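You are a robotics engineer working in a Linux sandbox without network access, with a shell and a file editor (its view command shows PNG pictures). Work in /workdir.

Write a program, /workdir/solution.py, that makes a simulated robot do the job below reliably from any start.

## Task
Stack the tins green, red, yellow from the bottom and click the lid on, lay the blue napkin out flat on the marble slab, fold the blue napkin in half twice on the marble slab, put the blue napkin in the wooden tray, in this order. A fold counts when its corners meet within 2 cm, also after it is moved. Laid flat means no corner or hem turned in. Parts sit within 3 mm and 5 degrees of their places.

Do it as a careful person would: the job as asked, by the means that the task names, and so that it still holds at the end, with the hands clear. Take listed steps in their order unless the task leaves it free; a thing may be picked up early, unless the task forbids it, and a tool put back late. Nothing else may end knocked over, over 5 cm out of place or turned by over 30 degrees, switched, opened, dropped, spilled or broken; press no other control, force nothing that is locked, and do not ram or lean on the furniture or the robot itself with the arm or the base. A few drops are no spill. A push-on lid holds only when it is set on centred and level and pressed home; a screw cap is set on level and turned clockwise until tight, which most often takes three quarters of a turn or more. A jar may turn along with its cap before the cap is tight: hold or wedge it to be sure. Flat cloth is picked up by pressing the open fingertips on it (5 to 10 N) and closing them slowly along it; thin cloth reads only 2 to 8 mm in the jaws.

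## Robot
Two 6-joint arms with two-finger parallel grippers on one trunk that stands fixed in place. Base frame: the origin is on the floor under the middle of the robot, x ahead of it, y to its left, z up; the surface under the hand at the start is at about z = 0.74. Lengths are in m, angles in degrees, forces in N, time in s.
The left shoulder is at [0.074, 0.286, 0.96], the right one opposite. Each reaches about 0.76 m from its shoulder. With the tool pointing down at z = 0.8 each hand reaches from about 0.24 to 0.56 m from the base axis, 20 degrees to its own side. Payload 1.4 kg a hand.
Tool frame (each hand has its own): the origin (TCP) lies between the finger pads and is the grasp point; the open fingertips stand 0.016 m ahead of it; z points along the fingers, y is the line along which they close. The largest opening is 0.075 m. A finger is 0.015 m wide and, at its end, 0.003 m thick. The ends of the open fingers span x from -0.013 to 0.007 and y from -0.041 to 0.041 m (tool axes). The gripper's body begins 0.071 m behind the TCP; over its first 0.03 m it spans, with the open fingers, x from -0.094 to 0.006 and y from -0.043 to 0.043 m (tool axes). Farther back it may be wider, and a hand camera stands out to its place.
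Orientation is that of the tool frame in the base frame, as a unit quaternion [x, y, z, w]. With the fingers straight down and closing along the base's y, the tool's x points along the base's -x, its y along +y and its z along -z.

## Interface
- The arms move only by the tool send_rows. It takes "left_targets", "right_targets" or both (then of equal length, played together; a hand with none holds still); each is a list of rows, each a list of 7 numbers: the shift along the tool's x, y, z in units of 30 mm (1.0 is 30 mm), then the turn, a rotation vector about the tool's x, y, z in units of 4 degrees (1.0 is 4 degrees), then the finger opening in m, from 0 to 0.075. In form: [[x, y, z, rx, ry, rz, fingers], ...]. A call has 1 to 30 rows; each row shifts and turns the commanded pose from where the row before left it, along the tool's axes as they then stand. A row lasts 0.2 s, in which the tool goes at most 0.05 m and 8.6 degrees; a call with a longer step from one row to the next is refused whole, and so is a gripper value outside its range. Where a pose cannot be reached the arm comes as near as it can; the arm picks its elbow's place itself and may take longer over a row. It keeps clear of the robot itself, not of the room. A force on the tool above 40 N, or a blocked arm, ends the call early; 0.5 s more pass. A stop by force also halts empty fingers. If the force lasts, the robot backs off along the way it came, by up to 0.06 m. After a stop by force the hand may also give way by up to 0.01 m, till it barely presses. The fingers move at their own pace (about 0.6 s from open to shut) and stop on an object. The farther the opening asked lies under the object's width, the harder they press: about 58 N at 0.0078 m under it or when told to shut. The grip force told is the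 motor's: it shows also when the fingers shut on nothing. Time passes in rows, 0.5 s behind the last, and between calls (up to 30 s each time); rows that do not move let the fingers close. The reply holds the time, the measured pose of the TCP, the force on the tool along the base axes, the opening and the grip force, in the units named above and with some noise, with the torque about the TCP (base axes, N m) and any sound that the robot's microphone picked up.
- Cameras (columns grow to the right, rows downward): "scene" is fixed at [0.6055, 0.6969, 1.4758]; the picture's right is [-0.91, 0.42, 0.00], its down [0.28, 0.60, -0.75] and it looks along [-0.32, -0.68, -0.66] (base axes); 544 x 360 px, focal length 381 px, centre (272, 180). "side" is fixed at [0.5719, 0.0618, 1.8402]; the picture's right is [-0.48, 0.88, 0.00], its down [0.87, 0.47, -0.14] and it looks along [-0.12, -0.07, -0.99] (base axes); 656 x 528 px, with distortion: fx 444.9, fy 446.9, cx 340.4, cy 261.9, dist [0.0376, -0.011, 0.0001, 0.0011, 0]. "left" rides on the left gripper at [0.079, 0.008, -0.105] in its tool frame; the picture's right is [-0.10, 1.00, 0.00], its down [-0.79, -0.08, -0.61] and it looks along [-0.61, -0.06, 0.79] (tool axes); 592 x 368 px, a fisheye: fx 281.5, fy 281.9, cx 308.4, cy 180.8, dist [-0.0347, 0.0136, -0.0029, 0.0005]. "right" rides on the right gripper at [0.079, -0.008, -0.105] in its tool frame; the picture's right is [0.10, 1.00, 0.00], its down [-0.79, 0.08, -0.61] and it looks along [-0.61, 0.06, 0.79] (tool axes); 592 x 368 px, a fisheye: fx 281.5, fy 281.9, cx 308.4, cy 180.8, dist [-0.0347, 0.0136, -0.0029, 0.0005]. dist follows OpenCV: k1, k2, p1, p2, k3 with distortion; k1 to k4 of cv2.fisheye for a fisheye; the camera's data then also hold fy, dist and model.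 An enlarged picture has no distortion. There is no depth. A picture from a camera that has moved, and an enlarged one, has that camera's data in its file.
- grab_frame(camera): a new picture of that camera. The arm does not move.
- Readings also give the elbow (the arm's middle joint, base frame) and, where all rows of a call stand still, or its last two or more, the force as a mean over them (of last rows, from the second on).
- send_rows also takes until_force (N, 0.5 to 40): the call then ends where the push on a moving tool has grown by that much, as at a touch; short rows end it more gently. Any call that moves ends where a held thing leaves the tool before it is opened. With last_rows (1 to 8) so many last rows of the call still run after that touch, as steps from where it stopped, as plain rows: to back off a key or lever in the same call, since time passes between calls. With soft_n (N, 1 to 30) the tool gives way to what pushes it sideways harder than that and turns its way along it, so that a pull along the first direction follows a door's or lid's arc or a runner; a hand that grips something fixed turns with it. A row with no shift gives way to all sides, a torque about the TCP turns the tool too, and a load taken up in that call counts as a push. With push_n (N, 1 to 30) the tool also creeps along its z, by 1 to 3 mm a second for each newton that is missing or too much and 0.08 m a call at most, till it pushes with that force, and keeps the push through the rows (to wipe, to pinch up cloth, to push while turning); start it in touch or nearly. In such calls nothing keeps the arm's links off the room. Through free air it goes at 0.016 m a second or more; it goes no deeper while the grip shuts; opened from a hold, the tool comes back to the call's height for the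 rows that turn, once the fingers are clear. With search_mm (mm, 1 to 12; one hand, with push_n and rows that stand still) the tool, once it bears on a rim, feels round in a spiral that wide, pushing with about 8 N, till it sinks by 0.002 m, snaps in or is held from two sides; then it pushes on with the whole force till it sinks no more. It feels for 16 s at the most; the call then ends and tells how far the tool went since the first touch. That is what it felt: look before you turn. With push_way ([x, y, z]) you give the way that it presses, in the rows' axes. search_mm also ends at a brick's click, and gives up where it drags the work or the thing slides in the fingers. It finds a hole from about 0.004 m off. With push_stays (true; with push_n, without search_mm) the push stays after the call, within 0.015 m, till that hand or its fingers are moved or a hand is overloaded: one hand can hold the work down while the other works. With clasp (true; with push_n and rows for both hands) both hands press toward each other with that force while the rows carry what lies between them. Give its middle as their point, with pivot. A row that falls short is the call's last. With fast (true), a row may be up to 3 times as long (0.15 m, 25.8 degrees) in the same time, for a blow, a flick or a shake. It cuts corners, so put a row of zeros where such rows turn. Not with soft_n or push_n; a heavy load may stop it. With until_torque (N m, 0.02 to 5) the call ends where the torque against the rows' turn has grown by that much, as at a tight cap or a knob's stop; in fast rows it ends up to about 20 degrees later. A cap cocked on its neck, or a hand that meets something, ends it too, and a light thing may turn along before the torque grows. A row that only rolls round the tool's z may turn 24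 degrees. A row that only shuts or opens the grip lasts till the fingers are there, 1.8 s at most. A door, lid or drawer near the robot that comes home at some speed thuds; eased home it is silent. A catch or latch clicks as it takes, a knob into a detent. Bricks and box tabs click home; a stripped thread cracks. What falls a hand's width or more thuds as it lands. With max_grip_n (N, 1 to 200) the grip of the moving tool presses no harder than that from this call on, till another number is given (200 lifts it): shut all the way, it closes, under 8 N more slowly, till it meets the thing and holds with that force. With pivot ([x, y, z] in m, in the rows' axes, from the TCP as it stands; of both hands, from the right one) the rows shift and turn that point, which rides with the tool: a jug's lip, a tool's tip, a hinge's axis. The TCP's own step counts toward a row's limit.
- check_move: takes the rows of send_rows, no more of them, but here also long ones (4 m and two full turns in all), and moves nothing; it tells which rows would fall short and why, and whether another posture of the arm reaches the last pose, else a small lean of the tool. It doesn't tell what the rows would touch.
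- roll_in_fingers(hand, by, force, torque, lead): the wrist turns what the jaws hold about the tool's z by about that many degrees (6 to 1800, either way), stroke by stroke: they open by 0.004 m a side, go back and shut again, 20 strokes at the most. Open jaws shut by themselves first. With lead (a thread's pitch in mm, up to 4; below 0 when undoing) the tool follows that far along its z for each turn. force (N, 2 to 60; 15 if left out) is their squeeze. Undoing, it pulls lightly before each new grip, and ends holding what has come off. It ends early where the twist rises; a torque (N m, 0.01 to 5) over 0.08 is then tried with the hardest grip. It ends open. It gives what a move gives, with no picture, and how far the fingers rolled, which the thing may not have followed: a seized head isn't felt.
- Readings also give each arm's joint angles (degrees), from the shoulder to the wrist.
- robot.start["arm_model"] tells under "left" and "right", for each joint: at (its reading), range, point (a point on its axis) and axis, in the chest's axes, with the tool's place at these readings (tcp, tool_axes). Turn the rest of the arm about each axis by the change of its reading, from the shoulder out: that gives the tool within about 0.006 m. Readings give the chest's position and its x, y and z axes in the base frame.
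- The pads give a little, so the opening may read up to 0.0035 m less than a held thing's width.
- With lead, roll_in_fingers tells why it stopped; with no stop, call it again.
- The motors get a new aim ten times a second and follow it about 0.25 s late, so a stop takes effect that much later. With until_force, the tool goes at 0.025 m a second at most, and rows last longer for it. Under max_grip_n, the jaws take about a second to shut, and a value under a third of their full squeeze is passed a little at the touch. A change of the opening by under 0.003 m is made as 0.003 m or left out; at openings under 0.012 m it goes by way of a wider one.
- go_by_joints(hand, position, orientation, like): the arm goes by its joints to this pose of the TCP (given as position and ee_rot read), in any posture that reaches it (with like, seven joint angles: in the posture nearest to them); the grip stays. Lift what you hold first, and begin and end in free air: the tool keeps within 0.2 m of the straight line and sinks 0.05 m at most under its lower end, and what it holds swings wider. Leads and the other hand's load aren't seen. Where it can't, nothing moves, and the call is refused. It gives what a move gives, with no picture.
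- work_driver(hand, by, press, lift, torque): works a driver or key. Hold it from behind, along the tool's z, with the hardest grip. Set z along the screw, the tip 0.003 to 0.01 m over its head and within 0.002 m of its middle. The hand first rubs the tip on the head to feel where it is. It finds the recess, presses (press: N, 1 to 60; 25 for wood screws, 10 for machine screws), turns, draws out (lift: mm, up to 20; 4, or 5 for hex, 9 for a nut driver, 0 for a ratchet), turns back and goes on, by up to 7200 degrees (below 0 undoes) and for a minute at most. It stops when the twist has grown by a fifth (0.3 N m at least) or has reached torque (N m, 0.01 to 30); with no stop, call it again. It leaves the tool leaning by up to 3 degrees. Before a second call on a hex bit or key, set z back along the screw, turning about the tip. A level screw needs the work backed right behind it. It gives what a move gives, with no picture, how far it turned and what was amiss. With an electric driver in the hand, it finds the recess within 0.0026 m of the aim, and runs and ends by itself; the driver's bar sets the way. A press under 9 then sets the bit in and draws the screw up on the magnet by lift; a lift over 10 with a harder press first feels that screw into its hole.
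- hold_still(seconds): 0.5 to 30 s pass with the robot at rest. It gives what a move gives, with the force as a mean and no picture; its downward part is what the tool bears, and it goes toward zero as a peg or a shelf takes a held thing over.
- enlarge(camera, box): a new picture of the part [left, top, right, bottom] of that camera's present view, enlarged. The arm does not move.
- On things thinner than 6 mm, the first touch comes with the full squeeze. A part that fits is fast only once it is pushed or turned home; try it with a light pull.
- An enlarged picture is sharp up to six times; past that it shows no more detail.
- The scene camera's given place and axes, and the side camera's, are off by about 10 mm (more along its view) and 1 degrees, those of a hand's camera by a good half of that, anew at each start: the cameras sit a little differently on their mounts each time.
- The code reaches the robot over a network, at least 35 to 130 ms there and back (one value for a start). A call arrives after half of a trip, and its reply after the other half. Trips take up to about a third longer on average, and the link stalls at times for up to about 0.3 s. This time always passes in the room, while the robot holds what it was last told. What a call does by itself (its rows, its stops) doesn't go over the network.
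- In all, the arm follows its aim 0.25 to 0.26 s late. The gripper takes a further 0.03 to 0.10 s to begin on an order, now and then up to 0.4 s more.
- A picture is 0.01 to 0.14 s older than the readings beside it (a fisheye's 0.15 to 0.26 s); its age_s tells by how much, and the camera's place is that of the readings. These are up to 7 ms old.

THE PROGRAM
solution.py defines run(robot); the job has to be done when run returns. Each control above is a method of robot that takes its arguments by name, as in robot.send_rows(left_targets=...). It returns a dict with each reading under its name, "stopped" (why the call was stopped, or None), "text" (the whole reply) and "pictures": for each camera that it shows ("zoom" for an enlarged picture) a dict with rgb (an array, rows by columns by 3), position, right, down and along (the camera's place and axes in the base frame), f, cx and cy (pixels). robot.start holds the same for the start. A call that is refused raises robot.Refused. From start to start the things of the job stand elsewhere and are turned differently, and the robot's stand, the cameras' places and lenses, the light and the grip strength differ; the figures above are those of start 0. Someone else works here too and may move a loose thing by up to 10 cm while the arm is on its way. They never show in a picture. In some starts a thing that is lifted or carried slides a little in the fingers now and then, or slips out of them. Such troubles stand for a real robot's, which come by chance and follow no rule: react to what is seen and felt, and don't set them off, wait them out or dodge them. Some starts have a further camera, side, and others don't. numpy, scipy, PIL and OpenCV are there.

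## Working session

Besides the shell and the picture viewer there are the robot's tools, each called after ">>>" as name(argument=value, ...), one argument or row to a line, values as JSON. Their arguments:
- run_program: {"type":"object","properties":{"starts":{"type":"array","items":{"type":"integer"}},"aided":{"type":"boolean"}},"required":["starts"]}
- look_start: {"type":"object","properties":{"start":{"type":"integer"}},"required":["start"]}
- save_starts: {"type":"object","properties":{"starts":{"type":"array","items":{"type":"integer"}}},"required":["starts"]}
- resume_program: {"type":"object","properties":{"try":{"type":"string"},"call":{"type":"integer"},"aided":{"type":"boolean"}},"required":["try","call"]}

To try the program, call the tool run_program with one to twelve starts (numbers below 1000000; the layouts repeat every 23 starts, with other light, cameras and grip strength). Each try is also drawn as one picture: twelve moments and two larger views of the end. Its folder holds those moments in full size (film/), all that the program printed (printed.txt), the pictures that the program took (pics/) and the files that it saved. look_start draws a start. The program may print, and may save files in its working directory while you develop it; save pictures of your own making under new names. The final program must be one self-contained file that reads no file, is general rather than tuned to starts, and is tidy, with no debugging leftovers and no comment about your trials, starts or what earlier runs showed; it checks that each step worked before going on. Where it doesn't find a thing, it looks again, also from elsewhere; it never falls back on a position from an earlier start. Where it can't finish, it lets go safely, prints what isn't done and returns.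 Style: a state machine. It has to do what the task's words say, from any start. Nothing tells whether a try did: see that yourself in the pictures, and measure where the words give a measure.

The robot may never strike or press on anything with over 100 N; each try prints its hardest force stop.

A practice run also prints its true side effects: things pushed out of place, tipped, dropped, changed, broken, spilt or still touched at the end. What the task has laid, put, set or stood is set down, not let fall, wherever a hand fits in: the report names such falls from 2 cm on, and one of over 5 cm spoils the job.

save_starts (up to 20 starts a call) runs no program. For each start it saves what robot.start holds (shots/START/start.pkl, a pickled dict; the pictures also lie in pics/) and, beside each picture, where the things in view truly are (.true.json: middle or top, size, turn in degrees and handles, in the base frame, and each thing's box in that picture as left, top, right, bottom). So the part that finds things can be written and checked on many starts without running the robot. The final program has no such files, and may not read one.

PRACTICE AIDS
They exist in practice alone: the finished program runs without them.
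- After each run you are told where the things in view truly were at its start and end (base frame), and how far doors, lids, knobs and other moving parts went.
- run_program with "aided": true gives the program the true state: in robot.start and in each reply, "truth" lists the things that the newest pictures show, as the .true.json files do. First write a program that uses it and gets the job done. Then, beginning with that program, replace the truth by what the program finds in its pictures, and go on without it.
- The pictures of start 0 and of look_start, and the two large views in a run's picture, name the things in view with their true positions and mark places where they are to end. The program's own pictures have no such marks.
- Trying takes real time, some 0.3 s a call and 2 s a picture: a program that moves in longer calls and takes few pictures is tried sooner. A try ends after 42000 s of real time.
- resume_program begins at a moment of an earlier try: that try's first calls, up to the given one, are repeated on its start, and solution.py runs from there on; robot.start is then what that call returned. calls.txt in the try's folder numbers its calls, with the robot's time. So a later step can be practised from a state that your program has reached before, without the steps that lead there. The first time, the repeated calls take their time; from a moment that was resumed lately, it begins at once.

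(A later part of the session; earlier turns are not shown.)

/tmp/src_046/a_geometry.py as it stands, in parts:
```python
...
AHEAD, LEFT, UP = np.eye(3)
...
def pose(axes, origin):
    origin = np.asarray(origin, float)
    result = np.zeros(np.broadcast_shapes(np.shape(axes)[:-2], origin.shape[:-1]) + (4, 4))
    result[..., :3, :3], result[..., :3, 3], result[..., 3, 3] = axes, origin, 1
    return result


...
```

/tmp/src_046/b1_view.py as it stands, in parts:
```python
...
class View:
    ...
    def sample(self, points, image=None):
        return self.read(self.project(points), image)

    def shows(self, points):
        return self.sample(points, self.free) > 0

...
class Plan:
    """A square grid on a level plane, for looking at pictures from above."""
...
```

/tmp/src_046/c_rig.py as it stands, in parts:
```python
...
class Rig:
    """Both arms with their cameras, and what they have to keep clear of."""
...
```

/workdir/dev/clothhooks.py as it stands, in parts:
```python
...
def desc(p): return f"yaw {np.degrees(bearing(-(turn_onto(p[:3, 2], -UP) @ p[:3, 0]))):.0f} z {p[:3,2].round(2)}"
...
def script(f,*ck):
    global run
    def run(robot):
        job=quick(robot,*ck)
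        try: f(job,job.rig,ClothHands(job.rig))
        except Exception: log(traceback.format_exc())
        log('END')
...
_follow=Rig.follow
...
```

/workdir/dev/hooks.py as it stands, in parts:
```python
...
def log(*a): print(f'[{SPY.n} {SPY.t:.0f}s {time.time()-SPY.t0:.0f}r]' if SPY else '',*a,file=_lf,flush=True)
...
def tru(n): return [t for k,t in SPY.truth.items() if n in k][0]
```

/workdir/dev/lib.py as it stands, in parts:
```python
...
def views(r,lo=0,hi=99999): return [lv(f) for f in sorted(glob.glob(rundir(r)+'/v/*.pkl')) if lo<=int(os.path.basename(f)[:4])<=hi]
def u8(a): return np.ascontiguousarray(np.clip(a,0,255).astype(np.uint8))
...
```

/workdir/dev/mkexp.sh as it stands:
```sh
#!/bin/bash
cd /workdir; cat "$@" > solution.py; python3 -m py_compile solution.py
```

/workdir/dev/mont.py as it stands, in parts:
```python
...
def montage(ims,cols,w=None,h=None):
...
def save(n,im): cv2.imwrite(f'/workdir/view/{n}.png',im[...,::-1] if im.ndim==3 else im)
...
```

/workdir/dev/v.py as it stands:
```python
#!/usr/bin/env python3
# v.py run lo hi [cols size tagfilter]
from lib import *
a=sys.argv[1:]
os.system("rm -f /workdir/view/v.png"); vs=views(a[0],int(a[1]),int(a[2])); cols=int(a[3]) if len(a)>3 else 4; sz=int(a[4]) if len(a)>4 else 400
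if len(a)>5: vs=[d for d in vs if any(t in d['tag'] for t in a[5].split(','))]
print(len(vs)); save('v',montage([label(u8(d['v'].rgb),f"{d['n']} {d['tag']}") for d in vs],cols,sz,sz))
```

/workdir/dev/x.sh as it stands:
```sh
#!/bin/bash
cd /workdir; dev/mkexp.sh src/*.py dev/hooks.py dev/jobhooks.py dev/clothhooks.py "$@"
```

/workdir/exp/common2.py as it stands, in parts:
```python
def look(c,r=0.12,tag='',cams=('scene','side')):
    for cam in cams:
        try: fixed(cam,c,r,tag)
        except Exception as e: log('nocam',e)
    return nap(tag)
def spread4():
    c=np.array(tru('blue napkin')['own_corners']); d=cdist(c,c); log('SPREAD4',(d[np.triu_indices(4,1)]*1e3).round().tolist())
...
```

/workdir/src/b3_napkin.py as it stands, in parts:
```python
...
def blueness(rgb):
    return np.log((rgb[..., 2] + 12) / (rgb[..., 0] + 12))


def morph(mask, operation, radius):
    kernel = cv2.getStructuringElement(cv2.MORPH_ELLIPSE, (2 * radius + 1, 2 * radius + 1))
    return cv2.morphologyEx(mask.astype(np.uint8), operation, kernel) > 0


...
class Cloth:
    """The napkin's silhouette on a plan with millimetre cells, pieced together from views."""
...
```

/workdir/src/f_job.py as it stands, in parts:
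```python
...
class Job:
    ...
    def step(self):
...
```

View /workdir/view/v.png

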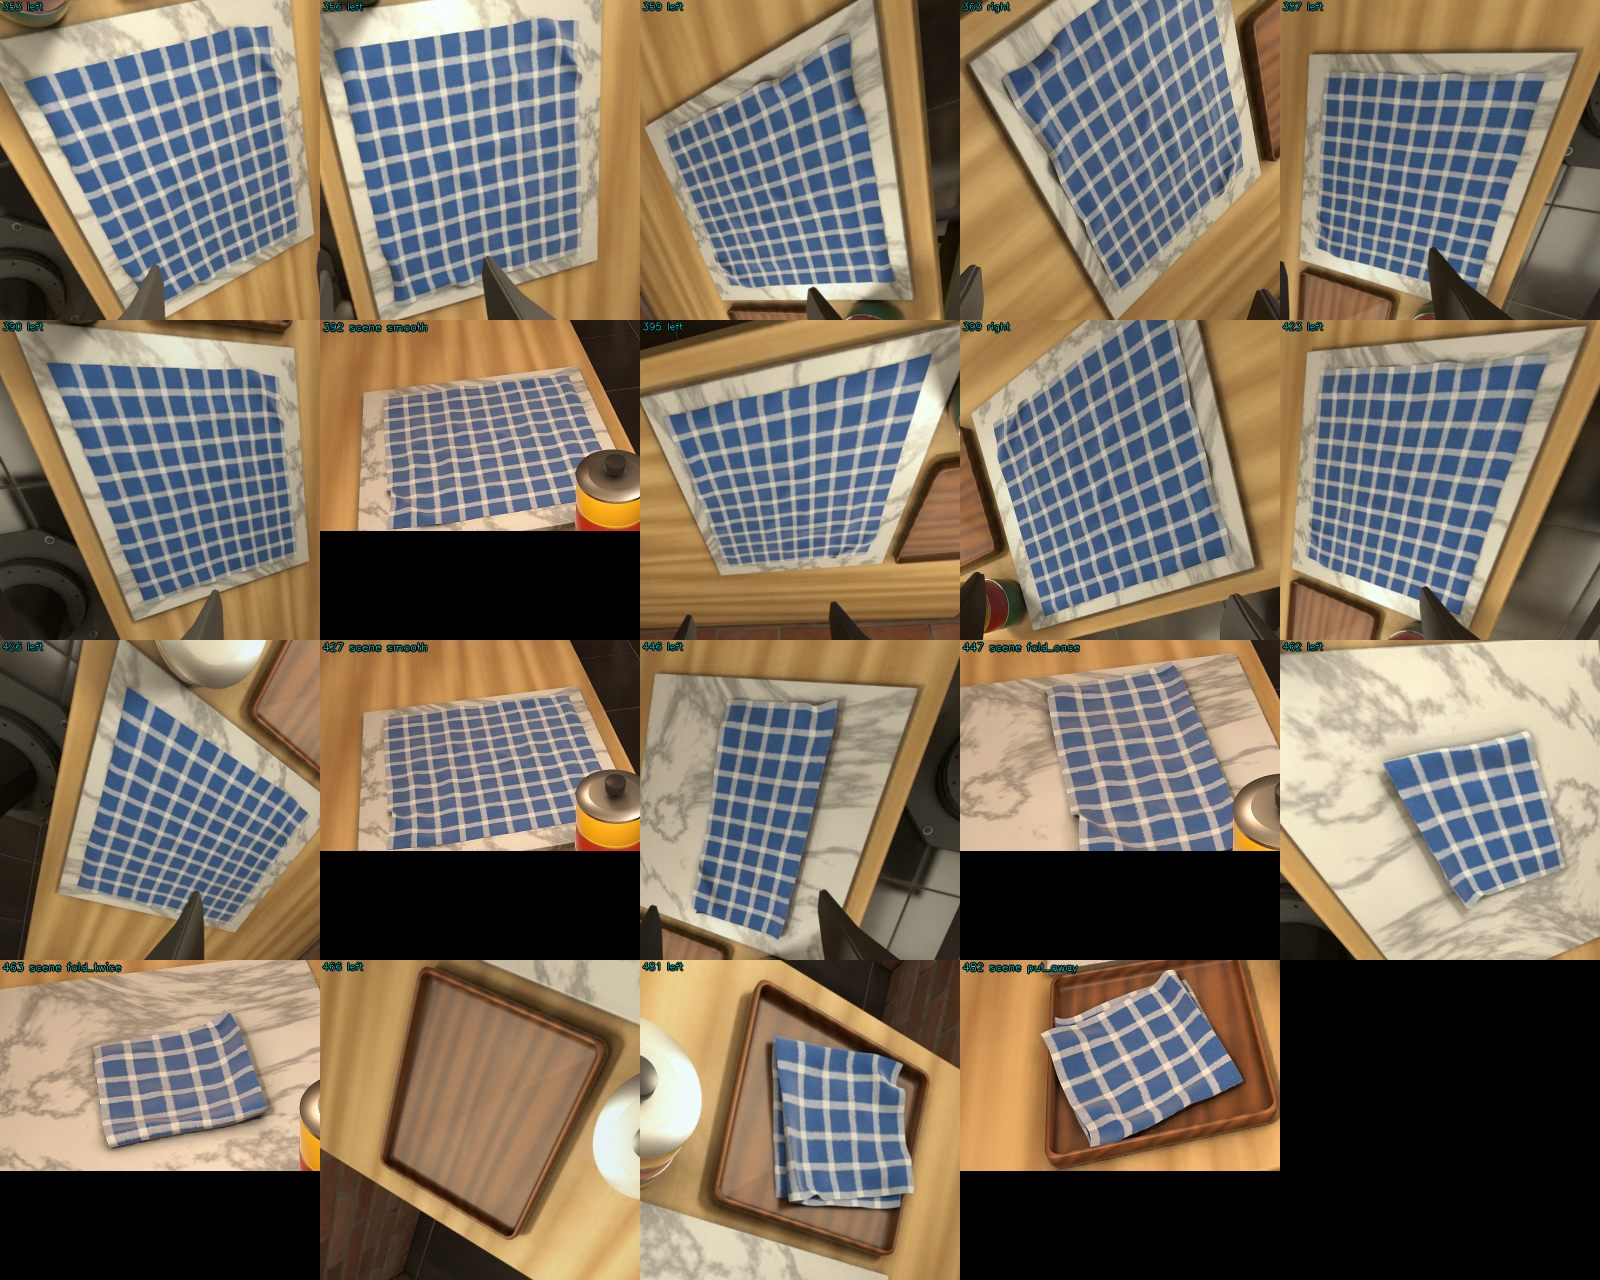

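```bash
cd /workdir && cat >> exp/common2.py <<'EOF'
def trace(pic=True):
    def fo(rig,routes,pace=0.03):
        if traceback.extract_stack()[-2].name!='carry': return _follow(rig,routes,pace)
        a=list(routes)[0]
        for i in range(-1,len(routes[a])):
            if i>=0: _follow(rig,{b:q[i:i+1] for b,q in routes.items()},pace)
            look(a.tip-0.04*LEFT,0.11,str(i),('scene',)); c=np.array(tru('blue napkin')['own_corners'])
            log('   hand',(a.tip*1e3).round(),desc(a.pose),'x',a.pose[:3,0].round(2),'rel',((c-c.mean(0))*1e3).round().astype(int).tolist())
    Rig.follow=fo
EOF
cat > exp/g4.py <<'EOF'
def f(job,rig,hands):
    trace(); job.state='put_away'; job.step(); look(job.napkin.cloth.centre,0.14,'end',('scene',)); spread4()
script(f,'048_start7',462,463)
EOF
dev/x.sh exp/common2.py exp/g4.py; python3 -c "import solution"
```

```text
(no output)
```

>>> resume_program(
  try="048_start7",
  call=463,
  aided=true,
)

```text
start 7: the program ran to its end; ended at 781 s after 40 calls; force stops 0; side effects: none; picture: runs/049_start7/film.png
truly, at the start (base frame, m): green tiffin tin middle [0.336, 0.523, 0.763], turned 39.0 degrees; red tiffin tin middle [0.386, 0.044, 0.763], turned -122.0 degrees; yellow tiffin tin middle [0.346, 0.654, 0.763], turned -77.0 degrees; tiffin lid middle [0.442, -0.085, 0.754], turned 172.0 degrees; blue napkin middle [0.638, 0.003, 0.763], its own corners [[0.634, 0.024, 0.741], [0.712, -0.054, 0.741], [0.673, 0.046, 0.741], [0.528, 0.056, 0.742]], 17% lying open; marble slab top [0.46, 0.29, 0.75], turned -90.0 degrees; lunch tray top [0.53, 0.602, 0.745], turned -90.0 degrees; wooden tray middle [0.53, 0.602, 0.751], turned -90.0 degrees
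truly, at the end (base frame, m): green tiffin tin middle [0.336, 0.522, 0.763], turned 40.0 degrees; red tiffin tin middle [0.335, 0.523, 0.803], turned -49.0 degrees; yellow tiffin tin middle [0.335, 0.523, 0.843], turned -78.0 degrees; tiffin lid middle [0.335, 0.523, 0.874], turned -117.0 degrees; blue napkin middle [0.551, 0.618, 0.75], its own corners [[0.648, 0.584, 0.776], [0.641, 0.578, 0.773], [0.642, 0.58, 0.773], [0.637, 0.589, 0.768]], 25% lying open; marble slab top [0.46, 0.29, 0.75], turned -90.0 degrees; lunch tray top [0.53, 0.602, 0.745], turned -90.0 degrees; wooden tray middle [0.53, 0.602, 0.751], turned -90.0 degrees
```

```bash
cd /workdir; grep -v "seen\|STATE\|NAP  " runs/049_start7/log.txt | cut -c1-200 | tail -34; cd dev; python3 v.py 049_start7 326 620 4 400 scene
```

```text
12:10:48
[476 760s 76r]   drawn 0.044000000000000004 9 [('left', 0.0026, [-0.0, -3.0, 4.0])]
[478 760s 80r] NAP -1 [[547, 262, 751], [538, 257, 752], [540, 258, 751], [548, 282, 754]] open 0.23 top 0.782 jaws []
[478 760s 80r]    hand [461. 382. 754.] yaw 1 z [-0.01 -0.01 -1.  ] x [-1.   -0.02  0.01] rel [[4, -3, -1], [-5, -8, 0], [-3, -7, -1], [5, 17, 2]]
[480 761s 88r] NAP 0 [[547, 277, 751], [538, 272, 752], [540, 273, 751], [547, 297, 754]] open 0.22 top 0.8 jaws []
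[480 761s 88r]    hand [457. 391. 780.] yaw 1 z [-0.02 -0.01 -1.  ] x [-1.   -0.02  0.02] rel [[4, -3, -1], [-5, -8, 0], [-3, -7, -1], [4, 17, 2]]
[482 763s 97r] NAP 1 [[575, 294, 751], [566, 290, 751], [569, 290, 751], [574, 312, 752]] open 0.2 top 0.815 jaws []
[482 763s 97r]    hand [491. 407. 786.] yaw 1 z [ 0.23  0.02 -0.97] x [-0.97 -0.01 -0.23] rel [[4, -3, 0], [-5, -7, 0], [-2, -7, 0], [3, 16, 1]]
[484 764s 107r] NAP 2 [[612, 314, 751], [603, 310, 751], [605, 311, 751], [609, 332, 753]] open 0.19 top 0.825 jaws []
[484 764s 107r]    hand [527. 421. 796.] yaw -0 z [ 0.25 -0.01 -0.97] x [-0.97 -0.   -0.25] rel [[5, -3, -1], [-4, -7, -1], [-2, -6, -1], [2, 15, 1]]
[486 766s 118r] NAP 3 [[628, 377, 751], [620, 372, 751], [622, 373, 751], [622, 394, 752]] open 0.19 top 0.833 jaws []
[486 766s 118r]    hand [527. 467. 804.] yaw -1 z [ 0.24 -0.05 -0.97] x [-0.97  0.01 -0.24] rel [[5, -2, 0], [-3, -7, 0], [-1, -6, 0], [-1, 15, 1]]
[488 767s 128r] NAP 4 [[644, 449, 752], [638, 442, 751], [640, 444, 751], [635, 458, 754]] open 0.19 top 0.841 jaws []
[488 767s 128r]    hand [527. 513. 812.] yaw 13 z [ 0.27 -0.1  -0.96] x [-0.94 -0.23 -0.25] rel [[5, 1, 0], [-1, -6, -1], [1, -4, -1], [-4, 10, 2]]
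[489 767s 129r] NAP -1 [[644, 449, 752], [638, 442, 751], [640, 444, 751], [635, 458, 754]] open 0.19 top 0.841 jaws []
[489 767s 129r]    hand [527. 513. 812.] yaw 13 z [ 0.27 -0.1  -0.96] x [-0.94 -0.23 -0.25] rel [[5, 1, 0], [-1, -6, -1], [1, -4, -1], [-4, 10, 2]]
[491 769s 141r] NAP 0 [[658, 519, 762], [652, 511, 763], [654, 512, 762], [647, 521, 763]] open 0.19 top 0.844 jaws []
[491 769s 141r]    hand [529. 561. 813.] yaw 27 z [ 0.25  0.07 -0.97] x [-0.86 -0.44 -0.25] rel [[5, 3, 0], [-1, -5, 1], [1, -4, 0], [-6, 5, 1]]
[493 770s 155r] NAP 1 [[645, 545, 770], [636, 540, 767], [637, 542, 767], [633, 553, 764]] open 0.18 top 0.843 jaws []
[493 770s 155r]    hand [526. 609. 806.] yaw 10 z [ 0.36  0.07 -0.93] x [-0.92 -0.16 -0.37] rel [[7, 0, 3], [-2, -5, 0], [-1, -3, 0], [-5, 8, -3]]
[495 772s 165r] NAP 2 [[654, 577, 774], [645, 572, 771], [646, 573, 772], [639, 585, 768]] open 0.19 top 0.835 jaws []
[495 772s 165r]    hand [529. 636. 794.] yaw 21 z [ 0.5  -0.   -0.87] x [-0.81 -0.36 -0.46] rel [[8, 0, 3], [-1, -5, 0], [0, -4, 1], [-7, 8, -3]]
[497 773s 173r] NAP 3 [[649, 586, 776], [641, 580, 772], [642, 582, 772], [637, 591, 768]] open 0.21 top 0.817 jaws []
[497 773s 173r]    hand [528. 662. 772.] yaw 2 z [ 0.55 -0.04 -0.83] x [-0.83 -0.05 -0.55] rel [[7, 1, 4], [-1, -5, 0], [0, -3, 0], [-5, 6, -4]]
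[502 780s 186r]   SHAPE put_away -> fetch sides [182, 158, 152, 162] cg [8, 7, 2, 5] eg 11 true [10, 2, 11, 14] [8, 13] 0.25
[503 780s 187r] NAP end [[648, 584, 776], [641, 578, 773], [642, 580, 773], [637, 589, 768]] open 0.25 top 0.776 jaws []
[503 780s 187r] SPREAD4 [10.0, 8.0, 14.0, 2.0, 13.0, 11.0]
[503 780s 187r] END
12
```

View /workdir/view/v.png

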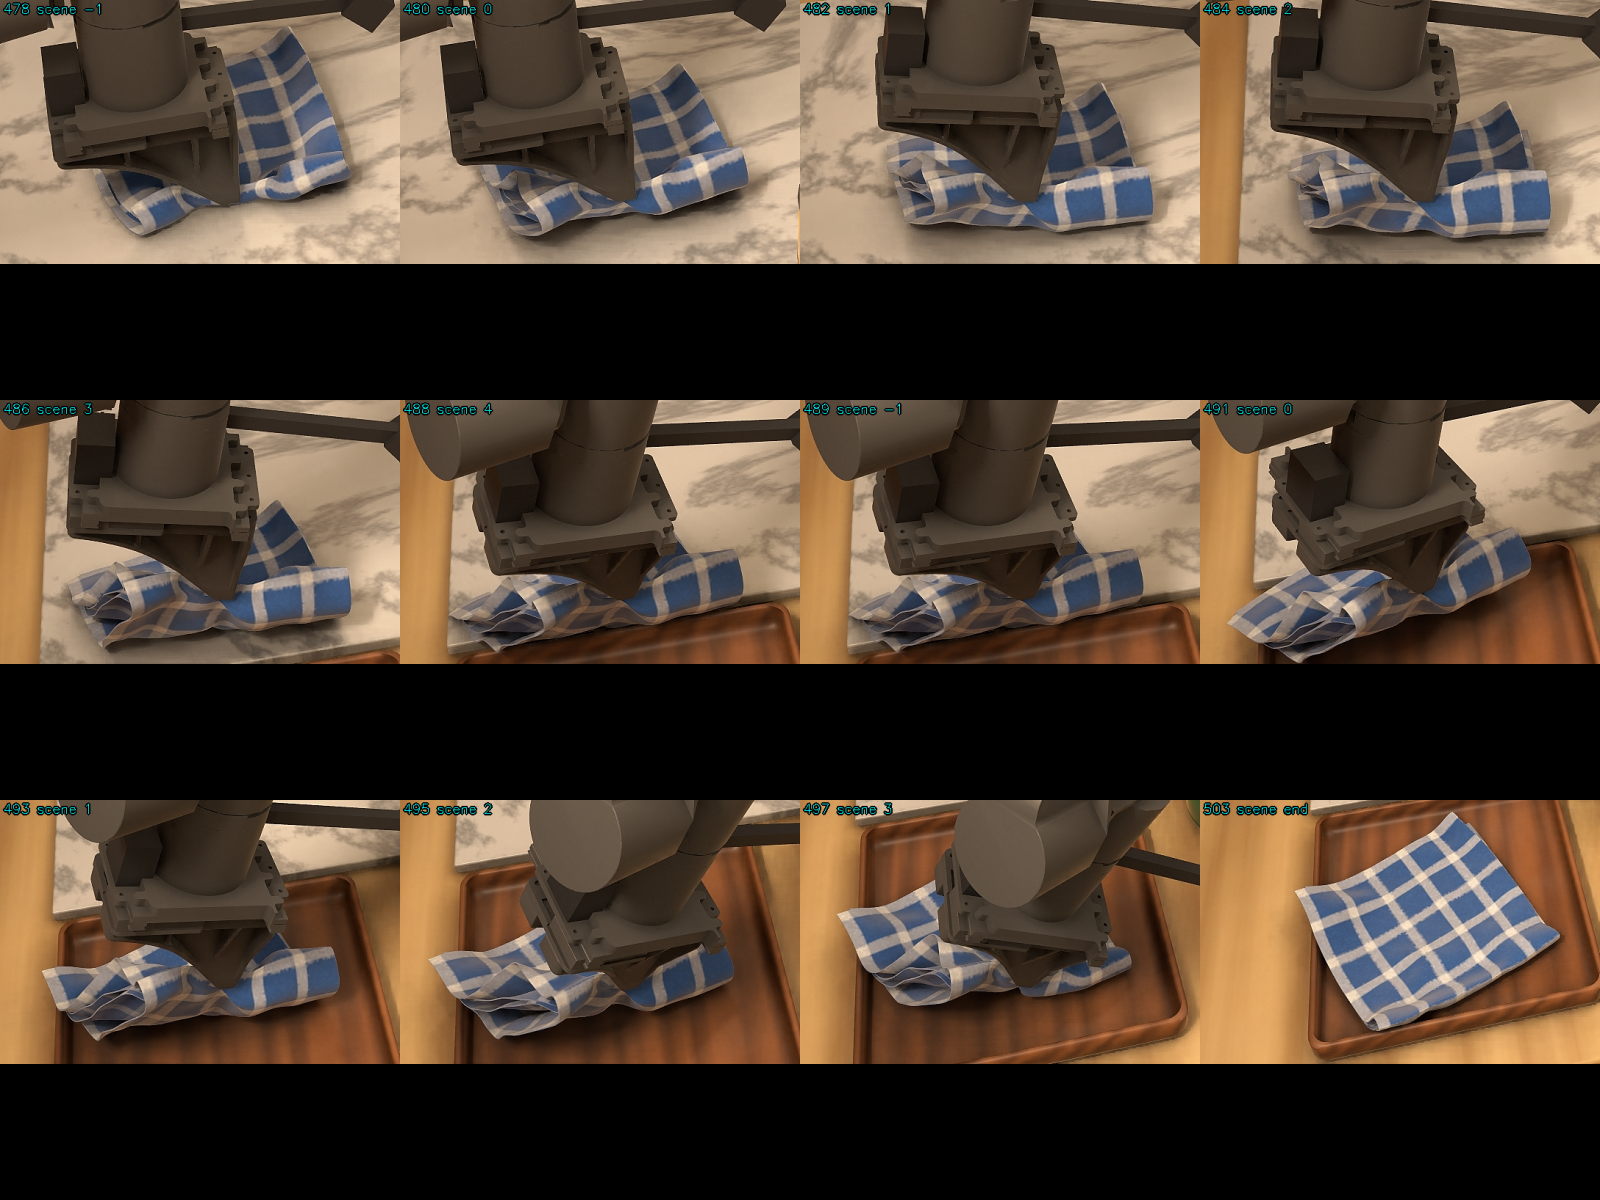

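```bash
cd /workdir && cat > dev/t_relief.py <<'EOF'
from lib import *
def relief(self,views,sig=4,pen=2,grow=4):
    points, heights, misfits = self.plan.points, np.arange(-0.001, 0.02, 0.001), []
    shown = np.array([view.shows(points) & view.shows(points + heights[-1] * UP) for view in views]) & morph(self.mask, cv2.MORPH_DILATE, grow)
    spans = [np.percentile(blueness(view.sample(points))[self.mask], [15, 80]) for view in views]
    for height in heights:
        tones = np.array([(cv2.GaussianBlur(blueness(view.sample(points + height * UP)), (0, 0), 1)-span[0])/np.ptp(span) for view, span in zip(views, spans)]) * shown
        spread = ((tones - tones.sum(0) / np.maximum(shown.sum(0), 1)) ** 2 * shown).sum(0)
        misfits.append(cv2.GaussianBlur(spread, (0, 0), sig) + pen * abs(height))
    return cv2.GaussianBlur(heights[np.argmin(misfits, axis=0)], (0, 0), 2) * self.mask
def relief2(self,views,sig=4,pen=1):
    points, heights, misfits = self.plan.points, np.arange(-0.001, 0.02, 0.001), []
    shown = np.array([view.shows(points) & view.shows(points + heights[-1] * UP) for view in views])
    for height in heights:
        tones=np.array([blueness(view.sample(points + height * UP)) for view in views])
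        tones=(ndimage.gaussian_filter(tones,(0,1,1))-ndimage.gaussian_filter(tones,(0,4,4)))*shown
        tones/=np.sqrt((tones**2*self.mask).sum((1,2))/(shown&self.mask).sum((1,2)))[:,None,None]
        spread = ((tones - tones.sum(0) / np.maximum(shown.sum(0), 1)) ** 2 * shown).sum(0)
        misfits.append(cv2.GaussianBlur(spread, (0, 0), sig) + pen * abs(height))
    return cv2.GaussianBlur(heights[np.argmin(misfits, axis=0)], (0, 0), 2) * self.mask
ims=[]
for run,a,b in [('048_start7',351,363),('048_start7',385,399)]:
    ds=[d for d in views(run,a,b) if d['tag'] in('left','right')]; vs=[d['v'] for d in ds]; c=ds[0]['slab'].centre; print([v.eye-c for v in vs])
    plan=Plan(c,0.2,0.001); cl=Cloth(plan,vs)
    ims+=[u8(vs[0].sample(plan.points))]+[cv2.applyColorMap(u8(H*255/0.012),cv2.COLORMAP_JET)[...,::-1] for H in (relief(cl,vs),relief2(cl,vs,4,10),relief2(cl,vs,6,10))]
save('v',montage(ims,4,400,400))
EOF
cd dev; python3 t_relief.py
```

```text
[array([-0.1847,  0.0996,  0.4052]), array([-0.2255,  0.006 ,  0.3856]), array([-0.2973, -0.1421,  0.4702]), array([-0.2557, -0.3902,  0.4819])]
[array([-0.1232, -0.062 ,  0.4784]), array([-0.1721,  0.0092,  0.4548]), array([-0.3231,  0.0028,  0.3906]), array([-0.1952, -0.2806,  0.519 ])]
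```

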